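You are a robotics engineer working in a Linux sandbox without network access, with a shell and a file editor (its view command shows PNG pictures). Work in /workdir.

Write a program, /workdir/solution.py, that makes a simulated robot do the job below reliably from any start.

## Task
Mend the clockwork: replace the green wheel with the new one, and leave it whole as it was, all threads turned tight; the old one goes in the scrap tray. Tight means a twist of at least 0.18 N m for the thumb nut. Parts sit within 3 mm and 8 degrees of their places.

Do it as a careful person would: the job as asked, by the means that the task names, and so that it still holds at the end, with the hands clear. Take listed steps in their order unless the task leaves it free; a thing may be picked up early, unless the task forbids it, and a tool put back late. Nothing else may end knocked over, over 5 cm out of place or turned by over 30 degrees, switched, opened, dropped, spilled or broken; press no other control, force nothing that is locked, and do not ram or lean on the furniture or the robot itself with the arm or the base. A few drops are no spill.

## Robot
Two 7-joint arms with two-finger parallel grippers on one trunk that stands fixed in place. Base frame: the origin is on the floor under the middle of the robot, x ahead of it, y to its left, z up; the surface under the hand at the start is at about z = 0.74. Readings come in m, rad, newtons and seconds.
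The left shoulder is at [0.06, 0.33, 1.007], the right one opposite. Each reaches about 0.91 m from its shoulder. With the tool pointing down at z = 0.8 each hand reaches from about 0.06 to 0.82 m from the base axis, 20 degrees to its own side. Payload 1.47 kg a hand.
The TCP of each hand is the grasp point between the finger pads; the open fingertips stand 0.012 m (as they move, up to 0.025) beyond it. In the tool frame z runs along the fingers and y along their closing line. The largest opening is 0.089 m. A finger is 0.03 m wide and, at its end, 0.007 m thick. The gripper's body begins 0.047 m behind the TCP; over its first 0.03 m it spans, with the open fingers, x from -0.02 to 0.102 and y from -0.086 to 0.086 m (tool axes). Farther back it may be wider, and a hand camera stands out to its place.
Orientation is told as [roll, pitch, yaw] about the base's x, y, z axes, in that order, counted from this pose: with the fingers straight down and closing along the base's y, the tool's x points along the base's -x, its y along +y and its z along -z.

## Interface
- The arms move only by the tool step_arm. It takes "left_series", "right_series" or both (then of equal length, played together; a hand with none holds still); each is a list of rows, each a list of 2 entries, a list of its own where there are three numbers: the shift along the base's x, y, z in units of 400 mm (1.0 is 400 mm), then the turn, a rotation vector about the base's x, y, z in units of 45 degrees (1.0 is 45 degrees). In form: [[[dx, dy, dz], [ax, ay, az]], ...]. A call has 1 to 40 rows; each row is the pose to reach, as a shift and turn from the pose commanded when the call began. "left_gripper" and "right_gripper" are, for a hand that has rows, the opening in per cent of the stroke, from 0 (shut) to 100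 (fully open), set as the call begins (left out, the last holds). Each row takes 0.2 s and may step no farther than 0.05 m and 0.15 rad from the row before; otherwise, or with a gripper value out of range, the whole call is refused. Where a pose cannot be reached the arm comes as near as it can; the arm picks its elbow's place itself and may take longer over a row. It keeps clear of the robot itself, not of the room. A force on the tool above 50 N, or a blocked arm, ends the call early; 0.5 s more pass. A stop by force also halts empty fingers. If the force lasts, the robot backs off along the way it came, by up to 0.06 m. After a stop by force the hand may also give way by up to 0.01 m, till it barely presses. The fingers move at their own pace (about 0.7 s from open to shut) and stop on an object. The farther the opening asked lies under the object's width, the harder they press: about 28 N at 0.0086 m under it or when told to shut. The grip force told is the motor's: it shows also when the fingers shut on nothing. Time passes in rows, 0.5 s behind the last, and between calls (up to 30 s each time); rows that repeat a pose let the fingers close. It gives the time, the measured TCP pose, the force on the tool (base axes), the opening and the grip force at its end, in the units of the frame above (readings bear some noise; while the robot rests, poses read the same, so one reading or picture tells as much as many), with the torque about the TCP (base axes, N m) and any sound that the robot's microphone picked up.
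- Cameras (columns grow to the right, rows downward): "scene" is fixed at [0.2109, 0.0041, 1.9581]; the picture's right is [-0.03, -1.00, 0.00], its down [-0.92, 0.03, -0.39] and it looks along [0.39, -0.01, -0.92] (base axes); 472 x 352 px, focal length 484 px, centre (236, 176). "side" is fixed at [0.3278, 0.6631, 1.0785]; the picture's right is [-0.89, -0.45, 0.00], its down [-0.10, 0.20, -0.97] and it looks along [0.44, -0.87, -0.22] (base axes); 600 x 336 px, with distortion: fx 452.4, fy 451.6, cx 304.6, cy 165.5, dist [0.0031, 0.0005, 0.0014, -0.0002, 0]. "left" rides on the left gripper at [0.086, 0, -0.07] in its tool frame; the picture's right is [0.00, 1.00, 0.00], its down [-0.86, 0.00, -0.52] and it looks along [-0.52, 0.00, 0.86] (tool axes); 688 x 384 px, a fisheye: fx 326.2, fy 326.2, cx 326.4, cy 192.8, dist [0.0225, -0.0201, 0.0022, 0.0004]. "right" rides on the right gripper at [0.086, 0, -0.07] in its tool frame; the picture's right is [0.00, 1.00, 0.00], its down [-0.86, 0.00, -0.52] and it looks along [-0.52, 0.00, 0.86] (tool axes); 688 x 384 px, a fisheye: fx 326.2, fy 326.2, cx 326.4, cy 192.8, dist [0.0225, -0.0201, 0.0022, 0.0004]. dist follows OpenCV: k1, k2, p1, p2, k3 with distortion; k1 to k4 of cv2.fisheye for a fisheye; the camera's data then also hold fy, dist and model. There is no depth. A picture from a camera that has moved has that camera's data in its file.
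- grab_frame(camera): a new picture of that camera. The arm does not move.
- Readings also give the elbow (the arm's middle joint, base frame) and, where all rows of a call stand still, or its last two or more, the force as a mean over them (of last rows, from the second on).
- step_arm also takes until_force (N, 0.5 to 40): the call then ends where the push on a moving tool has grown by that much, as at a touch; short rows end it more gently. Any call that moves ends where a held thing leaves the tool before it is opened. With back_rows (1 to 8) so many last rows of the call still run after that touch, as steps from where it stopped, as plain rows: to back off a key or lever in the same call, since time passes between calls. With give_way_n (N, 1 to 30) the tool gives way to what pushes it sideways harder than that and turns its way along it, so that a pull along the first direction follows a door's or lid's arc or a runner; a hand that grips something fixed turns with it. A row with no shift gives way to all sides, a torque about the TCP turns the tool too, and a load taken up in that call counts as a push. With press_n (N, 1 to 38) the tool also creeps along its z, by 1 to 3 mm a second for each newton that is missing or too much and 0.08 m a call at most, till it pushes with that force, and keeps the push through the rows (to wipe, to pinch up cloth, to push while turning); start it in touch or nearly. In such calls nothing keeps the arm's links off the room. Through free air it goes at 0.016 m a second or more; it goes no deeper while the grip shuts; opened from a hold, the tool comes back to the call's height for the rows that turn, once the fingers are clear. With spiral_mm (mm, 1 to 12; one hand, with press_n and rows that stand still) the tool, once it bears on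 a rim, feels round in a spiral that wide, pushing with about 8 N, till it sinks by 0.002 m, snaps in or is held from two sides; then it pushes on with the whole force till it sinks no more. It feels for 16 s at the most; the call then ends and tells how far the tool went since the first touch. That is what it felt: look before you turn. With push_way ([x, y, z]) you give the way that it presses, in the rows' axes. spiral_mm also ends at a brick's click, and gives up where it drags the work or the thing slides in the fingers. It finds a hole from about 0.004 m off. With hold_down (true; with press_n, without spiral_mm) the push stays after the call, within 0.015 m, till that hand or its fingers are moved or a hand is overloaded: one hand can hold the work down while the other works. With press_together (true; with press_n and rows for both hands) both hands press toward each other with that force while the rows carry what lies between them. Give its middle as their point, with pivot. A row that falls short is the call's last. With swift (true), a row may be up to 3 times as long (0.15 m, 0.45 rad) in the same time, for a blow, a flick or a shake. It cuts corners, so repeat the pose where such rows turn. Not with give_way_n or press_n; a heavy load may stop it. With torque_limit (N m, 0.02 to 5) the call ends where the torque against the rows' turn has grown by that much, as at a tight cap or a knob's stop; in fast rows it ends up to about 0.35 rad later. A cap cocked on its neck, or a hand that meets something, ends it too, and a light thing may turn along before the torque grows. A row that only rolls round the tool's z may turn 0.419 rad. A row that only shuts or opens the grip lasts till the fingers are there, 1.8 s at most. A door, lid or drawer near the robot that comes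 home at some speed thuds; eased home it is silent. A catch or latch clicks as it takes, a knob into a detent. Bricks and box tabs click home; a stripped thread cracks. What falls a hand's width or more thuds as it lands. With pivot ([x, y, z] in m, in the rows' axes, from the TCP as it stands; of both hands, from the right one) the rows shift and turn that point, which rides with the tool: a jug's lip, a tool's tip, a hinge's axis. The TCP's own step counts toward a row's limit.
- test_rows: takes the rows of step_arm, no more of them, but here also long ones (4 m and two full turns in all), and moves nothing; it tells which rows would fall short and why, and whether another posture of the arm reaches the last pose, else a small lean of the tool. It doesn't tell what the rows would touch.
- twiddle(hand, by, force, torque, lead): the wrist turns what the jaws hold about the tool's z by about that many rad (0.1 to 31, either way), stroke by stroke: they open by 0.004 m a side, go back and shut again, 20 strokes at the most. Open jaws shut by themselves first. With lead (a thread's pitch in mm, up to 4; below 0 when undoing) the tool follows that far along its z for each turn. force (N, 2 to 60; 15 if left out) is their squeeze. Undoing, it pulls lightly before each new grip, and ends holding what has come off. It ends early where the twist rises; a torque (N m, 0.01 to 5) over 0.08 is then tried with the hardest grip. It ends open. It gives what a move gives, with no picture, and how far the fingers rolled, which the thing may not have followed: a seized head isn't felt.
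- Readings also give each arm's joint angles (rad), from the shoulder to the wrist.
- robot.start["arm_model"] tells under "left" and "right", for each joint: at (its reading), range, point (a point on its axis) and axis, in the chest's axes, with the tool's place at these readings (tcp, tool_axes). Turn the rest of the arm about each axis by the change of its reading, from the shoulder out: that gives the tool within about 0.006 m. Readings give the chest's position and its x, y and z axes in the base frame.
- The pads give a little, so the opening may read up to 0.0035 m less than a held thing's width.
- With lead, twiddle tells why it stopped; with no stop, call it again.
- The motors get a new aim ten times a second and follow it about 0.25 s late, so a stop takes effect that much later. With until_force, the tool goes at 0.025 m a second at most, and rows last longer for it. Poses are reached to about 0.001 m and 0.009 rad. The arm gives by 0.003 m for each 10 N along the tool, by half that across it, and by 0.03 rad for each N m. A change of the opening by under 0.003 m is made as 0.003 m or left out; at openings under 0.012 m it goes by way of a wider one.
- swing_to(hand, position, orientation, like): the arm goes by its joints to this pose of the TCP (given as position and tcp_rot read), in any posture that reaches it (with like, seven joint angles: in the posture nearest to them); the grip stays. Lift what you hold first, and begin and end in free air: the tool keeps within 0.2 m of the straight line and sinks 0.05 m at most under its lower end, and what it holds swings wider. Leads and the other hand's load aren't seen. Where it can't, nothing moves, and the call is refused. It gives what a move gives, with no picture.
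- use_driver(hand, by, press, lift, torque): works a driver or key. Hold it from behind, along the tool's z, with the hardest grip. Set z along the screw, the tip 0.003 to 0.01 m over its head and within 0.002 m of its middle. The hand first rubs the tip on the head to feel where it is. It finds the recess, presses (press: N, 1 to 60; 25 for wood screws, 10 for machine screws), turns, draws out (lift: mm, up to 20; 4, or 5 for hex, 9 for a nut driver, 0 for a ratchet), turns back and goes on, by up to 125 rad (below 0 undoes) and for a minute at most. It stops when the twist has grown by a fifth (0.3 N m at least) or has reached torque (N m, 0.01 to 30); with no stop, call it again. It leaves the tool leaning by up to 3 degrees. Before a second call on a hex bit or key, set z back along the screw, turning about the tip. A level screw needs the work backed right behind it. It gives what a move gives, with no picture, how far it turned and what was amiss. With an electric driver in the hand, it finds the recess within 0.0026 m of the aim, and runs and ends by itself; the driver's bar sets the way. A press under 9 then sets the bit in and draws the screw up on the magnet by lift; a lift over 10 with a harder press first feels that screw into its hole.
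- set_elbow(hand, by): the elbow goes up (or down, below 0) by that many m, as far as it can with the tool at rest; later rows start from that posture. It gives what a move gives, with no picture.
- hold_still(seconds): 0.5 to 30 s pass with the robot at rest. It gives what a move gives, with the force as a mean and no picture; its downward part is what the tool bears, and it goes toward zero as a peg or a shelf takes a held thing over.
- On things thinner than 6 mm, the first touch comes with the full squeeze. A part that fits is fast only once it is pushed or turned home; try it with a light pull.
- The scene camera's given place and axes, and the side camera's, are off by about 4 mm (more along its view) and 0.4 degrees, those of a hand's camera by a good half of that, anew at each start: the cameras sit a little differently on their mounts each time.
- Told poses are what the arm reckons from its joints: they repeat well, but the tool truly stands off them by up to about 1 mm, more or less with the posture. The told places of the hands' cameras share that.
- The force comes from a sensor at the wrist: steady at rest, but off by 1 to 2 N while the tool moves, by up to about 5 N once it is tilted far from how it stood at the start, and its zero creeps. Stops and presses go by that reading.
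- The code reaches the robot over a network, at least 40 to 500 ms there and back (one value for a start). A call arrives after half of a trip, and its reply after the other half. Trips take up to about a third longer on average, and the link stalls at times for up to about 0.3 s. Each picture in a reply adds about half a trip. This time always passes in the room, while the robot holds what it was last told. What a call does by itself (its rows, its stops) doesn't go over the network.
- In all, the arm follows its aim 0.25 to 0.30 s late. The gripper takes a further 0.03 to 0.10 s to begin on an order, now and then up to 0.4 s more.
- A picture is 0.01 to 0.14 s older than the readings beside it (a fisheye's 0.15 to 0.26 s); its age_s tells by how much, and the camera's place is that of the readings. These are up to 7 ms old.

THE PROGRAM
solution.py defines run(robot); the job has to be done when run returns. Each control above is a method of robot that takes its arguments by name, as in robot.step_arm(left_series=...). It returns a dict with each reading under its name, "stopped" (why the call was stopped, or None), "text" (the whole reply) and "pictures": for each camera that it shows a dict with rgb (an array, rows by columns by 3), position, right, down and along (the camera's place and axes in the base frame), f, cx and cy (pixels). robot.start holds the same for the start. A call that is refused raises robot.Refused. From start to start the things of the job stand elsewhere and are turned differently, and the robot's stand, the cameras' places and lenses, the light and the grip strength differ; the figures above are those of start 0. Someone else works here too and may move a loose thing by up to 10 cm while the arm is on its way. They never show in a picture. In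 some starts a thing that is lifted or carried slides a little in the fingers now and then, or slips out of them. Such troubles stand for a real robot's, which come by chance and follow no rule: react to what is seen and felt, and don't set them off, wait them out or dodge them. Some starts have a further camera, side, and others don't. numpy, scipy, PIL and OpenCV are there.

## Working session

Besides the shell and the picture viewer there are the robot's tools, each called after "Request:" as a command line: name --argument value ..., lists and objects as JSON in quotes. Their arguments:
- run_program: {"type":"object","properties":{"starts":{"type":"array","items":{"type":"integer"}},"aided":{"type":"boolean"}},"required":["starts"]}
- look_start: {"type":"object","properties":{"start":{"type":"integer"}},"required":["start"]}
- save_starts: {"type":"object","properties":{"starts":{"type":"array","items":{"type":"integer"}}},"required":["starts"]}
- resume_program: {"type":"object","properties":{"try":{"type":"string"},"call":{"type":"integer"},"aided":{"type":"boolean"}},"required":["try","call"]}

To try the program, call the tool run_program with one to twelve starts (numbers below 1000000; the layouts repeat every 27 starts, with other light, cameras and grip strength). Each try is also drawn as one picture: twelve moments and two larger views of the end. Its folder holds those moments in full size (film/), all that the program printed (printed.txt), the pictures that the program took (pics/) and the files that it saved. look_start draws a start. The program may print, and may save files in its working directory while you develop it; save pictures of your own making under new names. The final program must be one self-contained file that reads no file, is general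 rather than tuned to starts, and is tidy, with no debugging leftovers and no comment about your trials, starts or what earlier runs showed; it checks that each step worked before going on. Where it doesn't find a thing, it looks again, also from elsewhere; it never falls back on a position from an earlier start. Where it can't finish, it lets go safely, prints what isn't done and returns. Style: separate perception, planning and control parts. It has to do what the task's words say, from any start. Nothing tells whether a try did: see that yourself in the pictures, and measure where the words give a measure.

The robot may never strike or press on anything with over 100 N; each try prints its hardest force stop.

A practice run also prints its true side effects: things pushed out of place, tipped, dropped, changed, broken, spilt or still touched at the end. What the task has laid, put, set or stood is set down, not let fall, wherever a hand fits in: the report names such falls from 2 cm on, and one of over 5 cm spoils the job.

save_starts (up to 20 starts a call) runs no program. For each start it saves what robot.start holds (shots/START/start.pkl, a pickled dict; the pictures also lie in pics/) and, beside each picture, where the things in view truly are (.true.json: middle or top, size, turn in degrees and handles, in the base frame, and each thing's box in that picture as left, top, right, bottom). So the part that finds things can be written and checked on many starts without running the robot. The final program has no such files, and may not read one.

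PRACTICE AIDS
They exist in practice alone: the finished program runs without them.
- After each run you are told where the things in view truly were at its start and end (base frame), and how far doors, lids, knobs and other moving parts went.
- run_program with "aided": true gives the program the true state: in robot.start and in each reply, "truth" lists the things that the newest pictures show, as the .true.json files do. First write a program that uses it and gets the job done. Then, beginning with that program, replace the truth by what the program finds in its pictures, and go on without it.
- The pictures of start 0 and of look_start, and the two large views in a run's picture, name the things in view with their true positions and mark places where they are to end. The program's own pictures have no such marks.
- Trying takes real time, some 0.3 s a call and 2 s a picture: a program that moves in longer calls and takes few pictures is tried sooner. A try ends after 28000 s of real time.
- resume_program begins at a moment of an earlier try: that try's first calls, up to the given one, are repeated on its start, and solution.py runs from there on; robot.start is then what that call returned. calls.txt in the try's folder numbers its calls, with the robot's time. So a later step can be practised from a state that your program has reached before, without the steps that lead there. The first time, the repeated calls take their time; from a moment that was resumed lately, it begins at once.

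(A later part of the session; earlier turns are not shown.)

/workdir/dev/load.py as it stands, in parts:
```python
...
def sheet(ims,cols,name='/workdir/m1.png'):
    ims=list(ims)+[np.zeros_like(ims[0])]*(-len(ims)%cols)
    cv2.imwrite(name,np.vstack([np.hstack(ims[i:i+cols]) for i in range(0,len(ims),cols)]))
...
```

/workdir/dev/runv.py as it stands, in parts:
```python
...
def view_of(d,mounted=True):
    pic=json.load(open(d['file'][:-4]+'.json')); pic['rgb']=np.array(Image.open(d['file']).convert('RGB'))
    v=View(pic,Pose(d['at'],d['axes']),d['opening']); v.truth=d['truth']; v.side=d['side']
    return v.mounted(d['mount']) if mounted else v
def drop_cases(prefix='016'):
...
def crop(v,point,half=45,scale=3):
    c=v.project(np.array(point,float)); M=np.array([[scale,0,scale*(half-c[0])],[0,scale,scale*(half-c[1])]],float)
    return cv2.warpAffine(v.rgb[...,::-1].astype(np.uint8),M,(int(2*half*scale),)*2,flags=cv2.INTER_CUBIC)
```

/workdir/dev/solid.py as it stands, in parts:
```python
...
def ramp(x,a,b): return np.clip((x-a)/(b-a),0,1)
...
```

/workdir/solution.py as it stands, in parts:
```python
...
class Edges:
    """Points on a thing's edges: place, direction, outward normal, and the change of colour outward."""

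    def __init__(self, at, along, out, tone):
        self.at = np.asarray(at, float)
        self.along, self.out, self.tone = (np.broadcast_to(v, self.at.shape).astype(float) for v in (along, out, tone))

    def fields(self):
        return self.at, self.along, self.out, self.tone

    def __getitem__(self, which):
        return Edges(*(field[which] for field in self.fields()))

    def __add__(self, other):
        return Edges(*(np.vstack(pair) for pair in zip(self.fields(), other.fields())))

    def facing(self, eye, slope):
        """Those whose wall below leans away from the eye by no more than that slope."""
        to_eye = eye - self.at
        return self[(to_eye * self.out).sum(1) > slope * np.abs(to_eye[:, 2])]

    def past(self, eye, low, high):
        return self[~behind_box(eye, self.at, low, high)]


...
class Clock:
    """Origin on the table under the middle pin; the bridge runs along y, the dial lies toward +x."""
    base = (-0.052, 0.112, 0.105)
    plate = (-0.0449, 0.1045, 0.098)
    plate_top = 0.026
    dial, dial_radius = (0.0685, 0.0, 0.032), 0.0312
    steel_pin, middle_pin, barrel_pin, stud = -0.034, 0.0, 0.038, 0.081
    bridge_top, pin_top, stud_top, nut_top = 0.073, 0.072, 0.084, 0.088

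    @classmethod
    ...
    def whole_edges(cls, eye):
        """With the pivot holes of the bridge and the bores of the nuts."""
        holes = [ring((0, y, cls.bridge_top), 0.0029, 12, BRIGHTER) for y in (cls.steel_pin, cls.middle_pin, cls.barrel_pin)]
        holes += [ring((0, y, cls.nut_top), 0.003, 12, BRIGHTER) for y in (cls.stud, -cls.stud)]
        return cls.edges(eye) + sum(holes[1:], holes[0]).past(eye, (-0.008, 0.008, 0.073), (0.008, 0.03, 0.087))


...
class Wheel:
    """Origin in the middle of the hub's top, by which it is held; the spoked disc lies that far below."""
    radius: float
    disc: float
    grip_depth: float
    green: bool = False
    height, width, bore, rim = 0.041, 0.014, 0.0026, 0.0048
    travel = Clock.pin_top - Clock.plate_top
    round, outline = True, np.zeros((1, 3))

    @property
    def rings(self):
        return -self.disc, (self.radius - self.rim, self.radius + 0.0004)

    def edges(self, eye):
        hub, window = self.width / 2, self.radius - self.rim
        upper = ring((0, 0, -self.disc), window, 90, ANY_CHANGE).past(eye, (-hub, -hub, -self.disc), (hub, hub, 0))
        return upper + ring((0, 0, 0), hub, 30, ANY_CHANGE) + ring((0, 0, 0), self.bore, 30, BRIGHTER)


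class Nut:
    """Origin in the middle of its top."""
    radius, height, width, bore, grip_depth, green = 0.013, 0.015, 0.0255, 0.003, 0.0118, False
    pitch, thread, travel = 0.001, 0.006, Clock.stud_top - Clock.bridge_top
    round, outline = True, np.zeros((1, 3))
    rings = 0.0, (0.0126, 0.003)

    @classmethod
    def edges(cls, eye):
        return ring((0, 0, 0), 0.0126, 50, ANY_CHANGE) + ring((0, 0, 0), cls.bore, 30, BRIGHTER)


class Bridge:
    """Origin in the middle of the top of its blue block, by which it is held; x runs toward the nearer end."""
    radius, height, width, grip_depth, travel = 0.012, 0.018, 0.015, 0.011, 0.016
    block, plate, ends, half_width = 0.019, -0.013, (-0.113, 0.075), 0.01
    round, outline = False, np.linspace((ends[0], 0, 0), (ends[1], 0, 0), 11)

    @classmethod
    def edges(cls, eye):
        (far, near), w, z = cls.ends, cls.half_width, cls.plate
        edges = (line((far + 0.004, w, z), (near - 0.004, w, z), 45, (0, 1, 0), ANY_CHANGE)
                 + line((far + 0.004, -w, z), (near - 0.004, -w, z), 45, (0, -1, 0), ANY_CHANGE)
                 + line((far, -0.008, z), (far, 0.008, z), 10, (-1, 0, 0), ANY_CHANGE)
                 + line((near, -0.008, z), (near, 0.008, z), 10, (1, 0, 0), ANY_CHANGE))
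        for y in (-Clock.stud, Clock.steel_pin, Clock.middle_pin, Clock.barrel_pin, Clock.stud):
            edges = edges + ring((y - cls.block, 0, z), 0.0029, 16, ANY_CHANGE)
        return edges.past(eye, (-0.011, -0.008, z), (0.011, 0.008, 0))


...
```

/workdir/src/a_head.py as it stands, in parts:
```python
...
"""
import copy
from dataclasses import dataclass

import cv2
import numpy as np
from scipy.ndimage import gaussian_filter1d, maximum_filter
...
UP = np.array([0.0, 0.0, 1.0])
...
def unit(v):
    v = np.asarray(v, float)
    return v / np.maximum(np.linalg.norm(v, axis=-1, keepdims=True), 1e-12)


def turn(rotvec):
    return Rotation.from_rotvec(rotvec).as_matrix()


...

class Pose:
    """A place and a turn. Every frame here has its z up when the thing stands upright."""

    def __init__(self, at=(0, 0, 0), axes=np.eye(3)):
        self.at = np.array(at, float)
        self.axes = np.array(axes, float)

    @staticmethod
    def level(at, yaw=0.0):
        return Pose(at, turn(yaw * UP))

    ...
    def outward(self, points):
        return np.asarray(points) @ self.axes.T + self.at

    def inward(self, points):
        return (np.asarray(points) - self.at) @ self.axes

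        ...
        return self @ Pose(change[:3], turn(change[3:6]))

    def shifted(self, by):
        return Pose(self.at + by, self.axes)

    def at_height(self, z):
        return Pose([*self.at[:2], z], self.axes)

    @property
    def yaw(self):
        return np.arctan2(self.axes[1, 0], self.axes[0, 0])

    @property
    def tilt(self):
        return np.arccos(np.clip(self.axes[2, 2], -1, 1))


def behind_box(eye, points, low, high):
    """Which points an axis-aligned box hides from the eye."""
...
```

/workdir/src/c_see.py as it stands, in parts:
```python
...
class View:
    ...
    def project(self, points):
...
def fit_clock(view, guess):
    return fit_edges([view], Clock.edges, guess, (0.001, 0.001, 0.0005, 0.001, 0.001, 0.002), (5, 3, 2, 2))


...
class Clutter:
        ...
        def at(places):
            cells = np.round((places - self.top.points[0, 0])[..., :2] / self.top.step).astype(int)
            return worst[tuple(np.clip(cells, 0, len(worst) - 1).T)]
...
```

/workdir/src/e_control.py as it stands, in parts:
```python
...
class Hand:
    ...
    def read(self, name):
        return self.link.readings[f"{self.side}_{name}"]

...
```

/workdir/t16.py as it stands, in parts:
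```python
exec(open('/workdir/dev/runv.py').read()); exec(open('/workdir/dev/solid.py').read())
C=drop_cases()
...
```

```bash
cd /workdir; python3 - <<'E'
s=open('src/a_head.py').read()
s=s.replace("import copy\nfrom dataclasses import dataclass\n","import copy\nfrom dataclasses import dataclass, field\nfrom functools import cached_property, reduce\nfrom itertools import product\n")
s=s.replace('''class Pose:
''','''def ramp(x, low, high):
    return np.clip((x - low) / (high - low), 0, 1)


def lattice(*ticks):
    """All points with these values along x, y and z."""
    return np.stack(np.meshgrid(*ticks, indexing="ij"), -1).reshape(-1, len(ticks))


def directions(count):
    """Unit vectors spread evenly over the sphere."""
    z = 1 - (2 * np.arange(count) + 1) / count
    angle = np.arange(count) * np.pi * (3 - np.sqrt(5))
    return np.c_[np.sqrt(1 - z ** 2) * np.cos(angle), np.sqrt(1 - z ** 2) * np.sin(angle), z]


def leaning(axis):
    """The shortest turn that takes the upright to that axis."""
    return turn(unit(np.cross(UP, axis) + (1e-9, 0, 0)) * np.arccos(np.clip(axis[2], -1, 1)))


class Pose:
''')
s=s.replace("return np.arctan2(self.axes[1, 0], self.axes[0, 0])","return np.arctan2(self.axes[1, 0] - self.axes[0, 1], self.axes[0, 0] + self.axes[1, 1])")
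s=s.replace('''    @property
    def yaw(self):''','''    def upright(self):
        return Pose.level(self.at, self.yaw)

    @property
    def yaw(self):''')
open('src/a_head.py','w').write(s)
E
cat > src/b_shapes.py <<'E'
# ======================================================================== the things' shapes

BRIGHTER = np.array([0.45, 0.4, 0.15])
BLUER = np.array([0.0, 0.15, 0.85])
ANY_CHANGE = np.zeros(3)
BRASS, GREEN, STEEL, BLUE = range(4)


class Edges:
    """Points on a thing's edges: place, direction, outward normal, and the change of colour outward."""

    def __init__(self, at, along, out, tone):
        self.at = np.asarray(at, float)
        self.along, self.out, self.tone = (np.broadcast_to(v, self.at.shape).astype(float) for v in (along, out, tone))

    def fields(self):
        return self.at, self.along, self.out, self.tone

    def __getitem__(self, which):
        return Edges(*(values[which] for values in self.fields()))

    def __add__(self, other):
        return join([self, other])

    def facing(self, eye, slope):
        """Those whose wall below leans away from the eye by no more than that slope."""
        to_eye = eye - self.at
        return self[(to_eye * self.out).sum(1) > slope * np.abs(to_eye[:, 2])]

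    def past(self, eye, low, high):
        return self[~behind_box(eye, self.at, low, high)]


def join(edges):
    return Edges(*(np.vstack(values) for values in zip(*(part.fields() for part in edges))))


def ring(centre, radius, count, tone=ANY_CHANGE):
    angle = (np.arange(count) + 0.5) * 2 * np.pi / count
    out = np.c_[np.cos(angle), np.sin(angle), 0 * angle]
    return Edges(np.array(centre) + radius * out, np.cross(UP, out), out, tone)


def line(a, b, count, out, tone=ANY_CHANGE):
    return Edges(np.linspace(a, b, count), unit(np.subtract(b, a)), out, tone)


def signed_distance(*beyond):
    """The distance from a solid, given how far points stand out beyond each pair of its faces."""
    return np.sqrt(sum(np.maximum(d, 0) ** 2 for d in beyond)) + np.minimum(reduce(np.maximum, beyond), 0)


@dataclass(frozen=True)
class Drum:
    """An upright cylinder, or with a bore a tube."""
    radius: float
    bottom: float
    top: float
    material: int = BRASS
    bore: float = -1.0
    x: float = 0.0
    y: float = 0.0

    def distance(self, points):
        r, z = np.hypot(points[..., 0] - self.x, points[..., 1] - self.y), points[..., 2]
        return signed_distance(np.maximum(r - self.radius, self.bore - r), np.maximum(z - self.top, self.bottom - z))

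    def creases(self):
        return join([ring((self.x, self.y, z), r, round(12 + 1200 * r))
                     for r in (self.radius, self.bore) if r > 0 for z in (self.bottom, self.top)])

    def flanks(self, eye):
        """The two lines at which the wall turns away from the eye."""
        ray = eye - (self.x, self.y, self.top)
        aside = np.hypot(*ray[:2])
        count = int(500 * (self.top - self.bottom) * aside / np.linalg.norm(ray))
        if count < 3:
            return []
        angles = np.arctan2(ray[1], ray[0]) + np.array([1, -1]) * np.arccos(min(self.radius / aside, 1))
        out = np.repeat(np.c_[np.cos(angles), np.sin(angles), [0, 0]], count, 0)
        z = np.tile(np.linspace(self.top - 0.001, self.bottom + 0.001, count), 2)
        return [Edges(self.radius * out + z[:, None] * UP + (self.x, self.y, 0), UP, out, ANY_CHANGE)]

    def core(self):
        r = (self.radius + max(self.bore, 0)) / 2
        levels = np.linspace(self.top, self.bottom, 2 + round((self.top - self.bottom) / 0.005))[1:-1]
        return np.vstack([ring((self.x, self.y, z), r, round(1400 * r)).at for z in levels])

    def pinches(self):
        """Ways to grip it: the middle between the pads, the closing line and the width."""
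        levels = np.linspace(self.bottom, self.top, 1 + 2 * max(round((self.top - self.bottom) / 0.007), 1))[1::2]
        return [((self.x, self.y, z), out, 2 * self.radius) for z in levels for out in ring(UP, 1, 36).out]


@dataclass(frozen=True)
class Slab:
    """A box along the axes."""
    low: tuple
    high: tuple
    material: int = BRASS

    def distance(self, points):
        return signed_distance(*np.moveaxis(np.maximum(points - self.high, self.low - points), -1, 0))

    def creases(self):
        middle, half = np.add(self.high, self.low) / 2, np.subtract(self.high, self.low) / 2
        return join([line(middle + half * (side - way), middle + half * (side + way), 3 + round(500 * half @ way), side)
                     for way in np.eye(3) for side in lattice(*[(0,) if k else (-1, 1) for k in way])])

    def flanks(self, eye):
        return []

    def core(self):
        return lattice(*[np.linspace(a, b, 2 + max(round((b - a) / 0.008), 1))[1:-1] for a, b in zip(self.low, self.high)])


class Solid:
    """A thing made of drums and slabs."""

    def __init__(self, *pieces):
        self.pieces = pieces

    def distance(self, points):
        return np.min([piece.distance(points) for piece in self.pieces], axis=0)

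    @cached_property
    def creases(self):
        creases = join([piece.creases() for piece in self.pieces])
        return creases[sum(piece.distance(creases.at) < 1e-4 for piece in self.pieces) == 1]

    @cached_property
    def core(self):
        """Points inside the thing, and the material at each."""
        cores = [piece.core() for piece in self.pieces]
        return np.vstack(cores), np.repeat([piece.material for piece in self.pieces], [len(core) for core in cores])

    def edges(self, eye):
        """The edges that the thing itself does not hide from the eye."""
        edges = join([self.creases] + [flank for piece in self.pieces for flank in piece.flanks(eye)])
        steps = np.r_[0.0008, 0.002, np.arange(0.004, 0.04, 0.003)][:, None]
        return edges[self.distance(edges.at[:, None] + steps * unit(eye - edges.at)[:, None]).min(1) > -0.0002]


class Clock:
    """Origin on the table under the middle pin; the bridge runs along y, the dial lies toward +x."""
    base = (-0.052, 0.112, 0.105)
    plate = (-0.0449, 0.1045, 0.098)
    plate_top = 0.026
    dial, dial_radius = (0.0685, 0.0, 0.032), 0.0312
    steel_pin, middle_pin, barrel_pin, stud = -0.034, 0.0, 0.038, 0.081
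    bridge_top, pin_top, stud_top, nut_top = 0.073, 0.072, 0.084, 0.088
    solid = Solid(Slab((-0.052, -0.105, 0), (0.112, 0.105, 0.023)), Slab((-0.0449, -0.098, 0.023), (0.1045, 0.098, 0.026)),
                  Drum(0.033, 0.026, 0.032, x=0.0685), Drum(0.022, 0.026, 0.045, x=0.07, y=-0.068),
                  Drum(0.034, 0.028, 0.032, y=0.038), Drum(0.028, 0.032, 0.042, y=0.038), Drum(0.005, 0.042, 0.06, y=0.038),
                  *[Drum(0.002, 0.026, 0.072, y=y) for y in (-0.034, 0.0, 0.038)],
                  *[Drum(0.0025, 0.068, 0.084, y=y) for y in (-0.081, 0.081)],
                  *[Drum(0.006, 0.026, 0.068, y=y) for y in (-0.081, 0.081)])

    @classmethod
    def edges(cls, eye):
        (front, back, side), z = cls.plate, cls.plate_top
        rim = join([line((front, -0.09, z), (front, 0.09, z), 40, (-1, 0, 0), -BRIGHTER),
                    line((back, -0.09, z), (back, 0.09, z), 40, (1, 0, 0), -BRIGHTER),
                    line((-0.04, side, z), (0.1, side, z), 30, (0, 1, 0), -BRIGHTER),
                    line((-0.04, -side, z), (0.1, -side, z), 30, (0, -1, 0), -BRIGHTER)])
        rim = rim.facing(eye, -0.35).past(eye, (0.028, -0.085, 0.03), (0.1, 0.032, 0.06))
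        edges = rim + ring(cls.dial, cls.dial_radius, 70, -BLUER)
        edges = edges.past(eye, (-0.014, -0.097, 0.06), (0.014, 0.097, 0.09))
        edges = edges.past(eye, (-0.027, -0.06, 0.03), (0.027, 0.07, 0.055))
        for y in (cls.stud, -cls.stud):
            edges = edges.past(eye, (-0.008, y - 0.008, 0.03), (0.008, y + 0.008, 0.07))
        return edges

    @classmethod
    def whole_edges(cls, eye):
        """With the pivot holes of the bridge and the bores of the nuts."""
        holes = [ring((0, y, cls.bridge_top), 0.0029, 12, BRIGHTER) for y in (cls.steel_pin, cls.middle_pin, cls.barrel_pin)]
        holes += [ring((0, y, cls.nut_top), 0.003, 12, BRIGHTER) for y in (cls.stud, -cls.stud)]
        return cls.edges(eye) + join(holes).past(eye, (-0.008, 0.008, 0.073), (0.008, 0.03, 0.087))


class Tray:
    """Origin on the table under its middle."""
    side, rim, floor = 0.13, 0.022, 0.004
    solid = Solid(Slab((-0.065, -0.065, 0), (0.065, 0.065, 0.004)),
                  *[Slab((x - 0.003, -0.065, 0), (x + 0.003, 0.065, 0.022)) for x in (-0.064, 0.064)],
                  *[Slab((-0.065, y - 0.003, 0), (0.065, y + 0.003, 0.022)) for y in (-0.064, 0.064)])


class Wheel:
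    """Origin in the middle of the hub's top, by which it is held; the spoked disc lies that far below."""
    height, width, bore, rim = 0.041, 0.014, 0.0026, 0.0048
    travel = Clock.pin_top - Clock.plate_top
    round, outline = True, np.zeros((1, 3))

    def __init__(self, radius, disc, grip_depth, material):
        self.radius, self.disc, self.grip_depth, self.material = radius, disc, grip_depth, material
        self.middle = np.array([0, 0, -disc - 0.002])
        self.solid = Solid(Drum(self.width / 2, -disc, 0, material, self.bore),
                           Drum(radius - 0.0002, -disc - 0.004, -disc, material, radius - self.rim),
                           Drum(0.0066, -self.height, -disc - 0.004, STEEL, self.bore))

    def edges(self, eye):
        hub, window = self.width / 2, self.radius - self.rim
        upper = ring((0, 0, -self.disc), window, 90).past(eye, (-hub, -hub, -self.disc), (hub, hub, 0))
        return upper + ring((0, 0, 0), hub, 30) + ring((0, 0, 0), self.bore, 30, BRIGHTER)


class Nut:
    """Origin in the middle of its top."""
    radius, height, width, bore, grip_depth, material = 0.013, 0.015, 0.0255, 0.003, 0.0118, BRASS
    pitch, thread, travel = 0.001, 0.006, Clock.stud_top - Clock.bridge_top
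    round, outline, middle = True, np.zeros((1, 3)), np.array([0, 0, -0.005])
    solid = Solid(Drum(0.0126, -0.01, 0, BRASS, bore), Drum(0.007, -height, -0.01, BRASS, bore))

    @classmethod
    def edges(cls, eye):
        return ring((0, 0, 0), 0.0126, 50) + ring((0, 0, 0), cls.bore, 30, BRIGHTER)


class Bridge:
    """Origin in the middle of the top of its blue block, by which it is held; x runs toward the nearer end."""
    radius, height, width, grip_depth, travel, material = 0.012, 0.018, 0.015, 0.011, 0.016, BLUE
    block, plate, ends, half_width = 0.019, -0.013, (-0.113, 0.075), 0.01
    round, outline, middle = False, np.linspace((ends[0], 0, 0), (ends[1], 0, 0), 11), np.array([0, 0, -0.0065])
    solid = Solid(Slab((-0.011, -width / 2, plate), (0.011, width / 2, 0), BLUE),
                  Slab((ends[0], -half_width, -height), (ends[1], half_width, plate)))

    @classmethod
    def edges(cls, eye):
        (far, near), w, z = cls.ends, cls.half_width, cls.plate
        edges = [line((far + 0.004, side * w, z), (near - 0.004, side * w, z), 45, (0, side, 0)) for side in (1, -1)]
        edges += [line((x, -0.008, z), (x, 0.008, z), 10, (np.sign(x), 0, 0)) for x in cls.ends]
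        edges += [ring((y - cls.block, 0, z), 0.0029, 16)
                  for y in (-Clock.stud, Clock.steel_pin, Clock.middle_pin, Clock.barrel_pin, Clock.stud)]
        return join(edges).past(eye, (-0.011, -0.008, z), (0.011, 0.008, 0))


BRASS_WHEEL = Wheel(radius=0.026, disc=0.017, grip_depth=0.012, material=BRASS)
GREEN_WHEEL = Wheel(radius=0.026, disc=0.017, grip_depth=0.012, material=GREEN)
STEEL_WHEEL = Wheel(radius=0.023, disc=0.011, grip_depth=0.0088, material=STEEL)
STAND_TOP = 0.012


E
cat > t15.py <<'E'
exec(open('/workdir/dev/runv.py').read())
C=drop_cases(); c=C[int(sys.argv[1])]
ims=[]
for d in c['ds']:
    v=view_of(d); ck=fit_clock(v,c['clock']).pose
    e=Clock.solid.edges(ck.inward(v.camera.at))
    s=2.6;h=135
    im=crop(v,ck.outward((0.02,0,0.04)),half=h,scale=s); cc=v.project(ck.outward((0.02,0,0.04)))
    for p in v.project(ck.outward(e.at)): cv2.circle(im,tuple((((p-cc)+h)*s).astype(int)),1,(255,255,0),-1)
    ims.append(im)
sheet(ims,2)
E
python3 t15.py 55
```

```text
(no output)
```

View /workdir/m1.png

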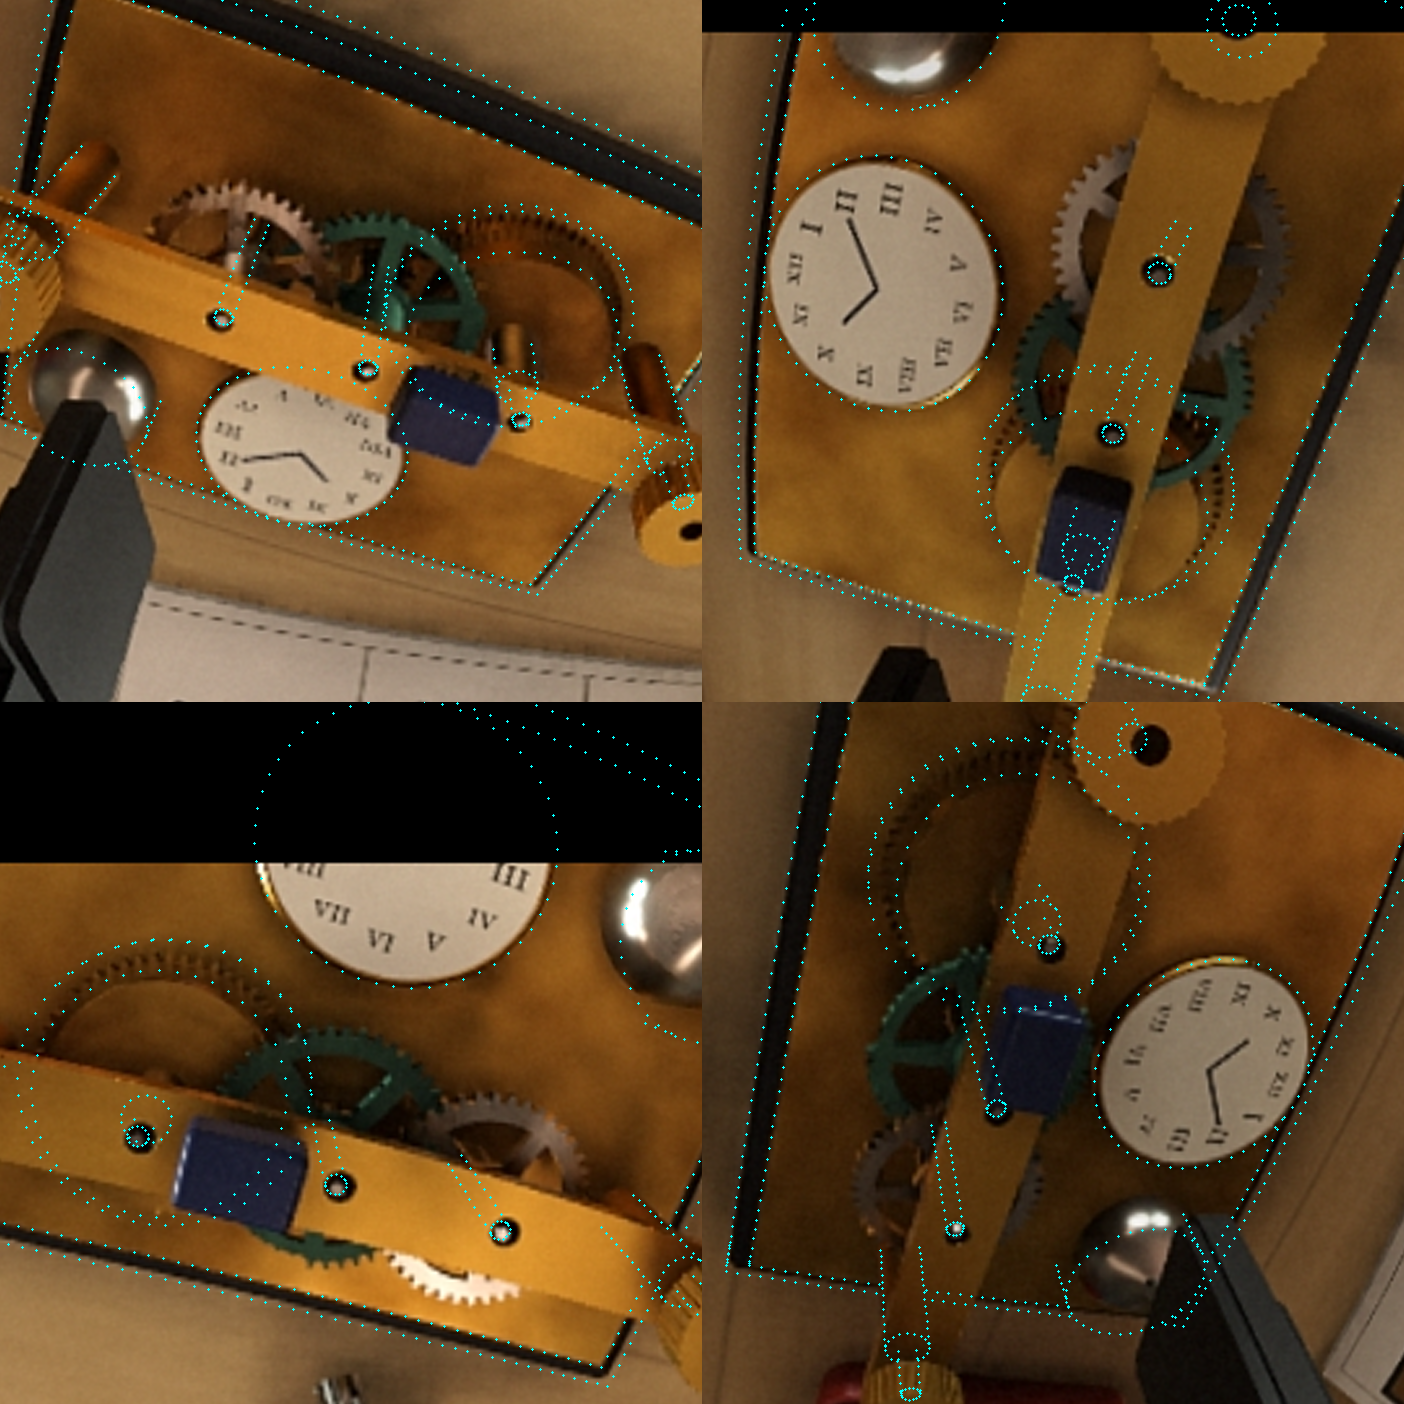

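```bash
cd /workdir; sed -i 's/Drum(0.022, 0.026, 0.045, x=0.07, y=-0.068)/Drum(0.019, 0.026, 0.04, x=0.068, y=-0.066), Drum(0.008, 0.04, 0.052, x=0.068, y=-0.066)/; s/Drum(0.034, 0.028, 0.032, y=0.038), Drum(0.028, 0.032, 0.042, y=0.038), Drum(0.005, 0.042, 0.06, y=0.038)/Drum(0.032, 0.028, 0.032, y=0.038), Drum(0.027, 0.032, 0.039, y=0.038), Drum(0.004, 0.039, 0.066, y=0.038)/' src/b_shapes.py; python3 t15.py 21
```

```text
(no output)
```

View /workdir/m1.png

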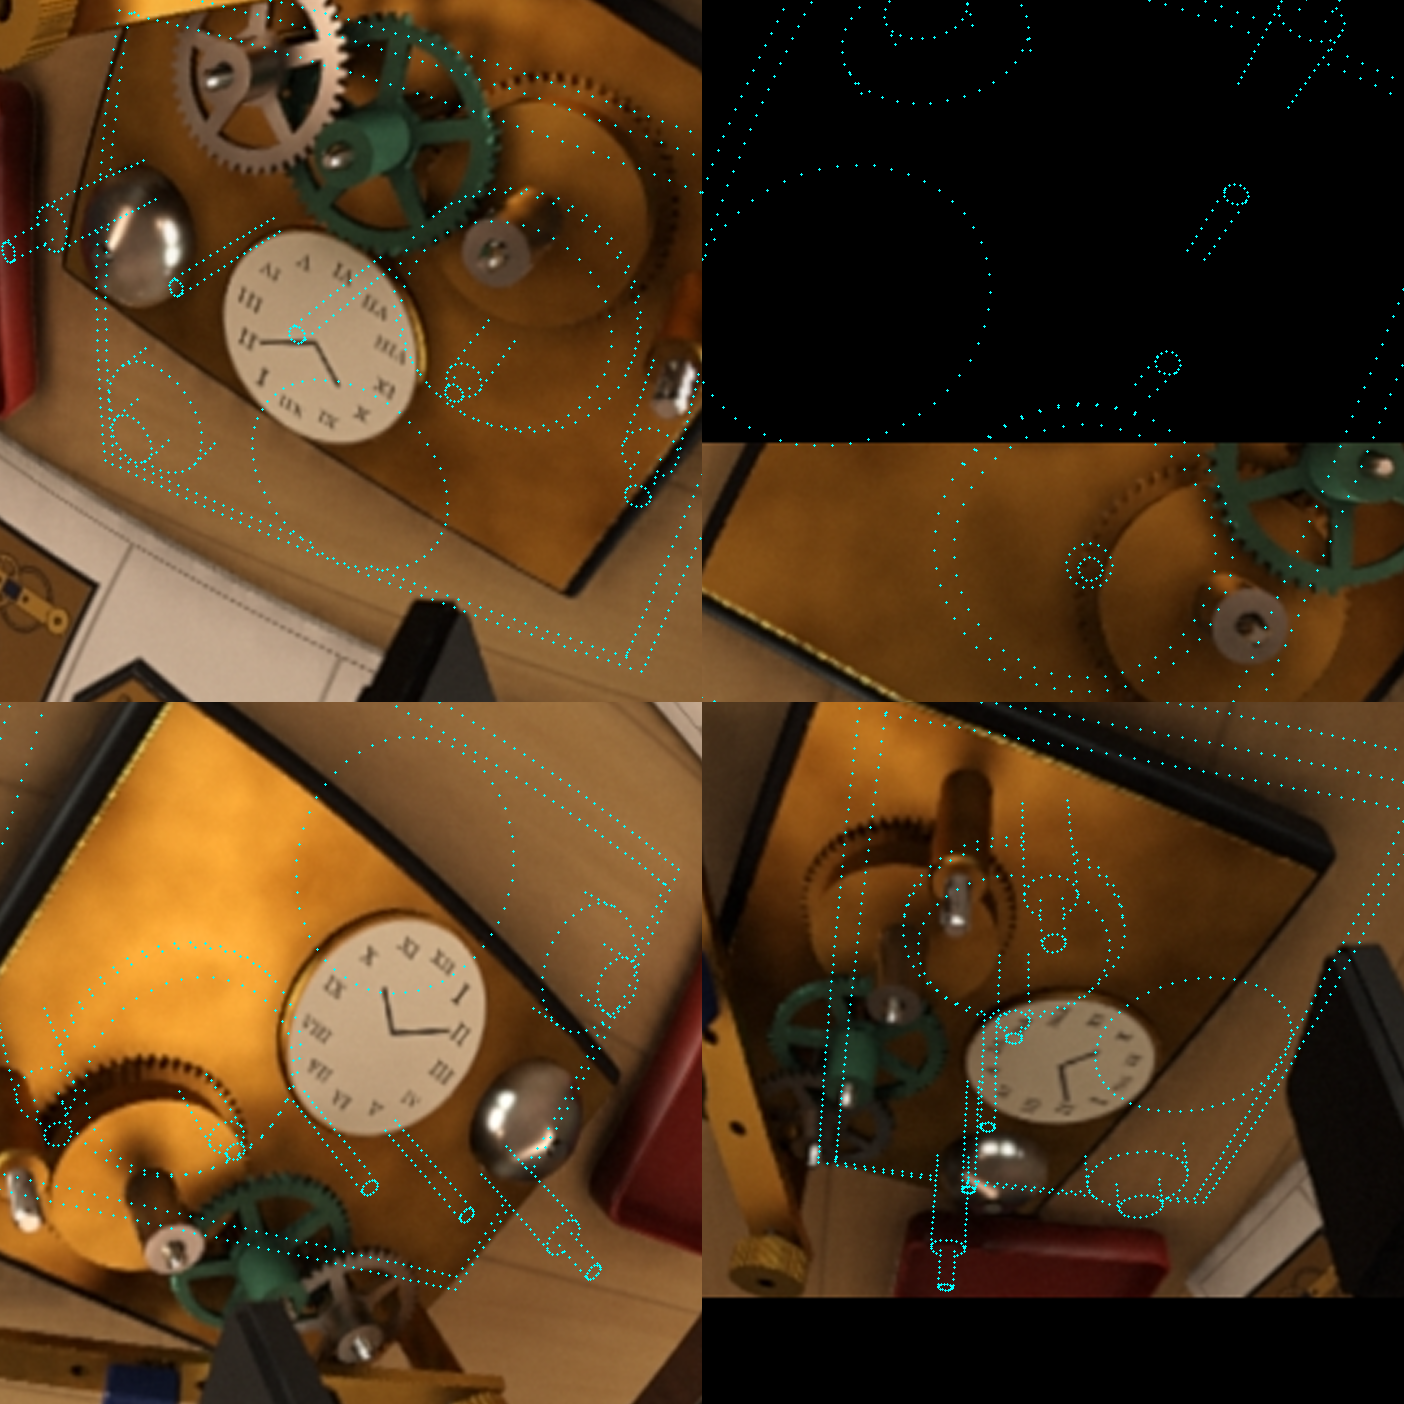

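```bash
cd /workdir; sed -i 's/Drum(0.004, 0.039, 0.066, y=0.038)/Drum(0.005, 0.039, 0.064, y=0.038), Drum(0.0065, 0.064, 0.067, y=0.038)/' src/b_shapes.py; python3 t15.py 43
```

```text
(no output)
```

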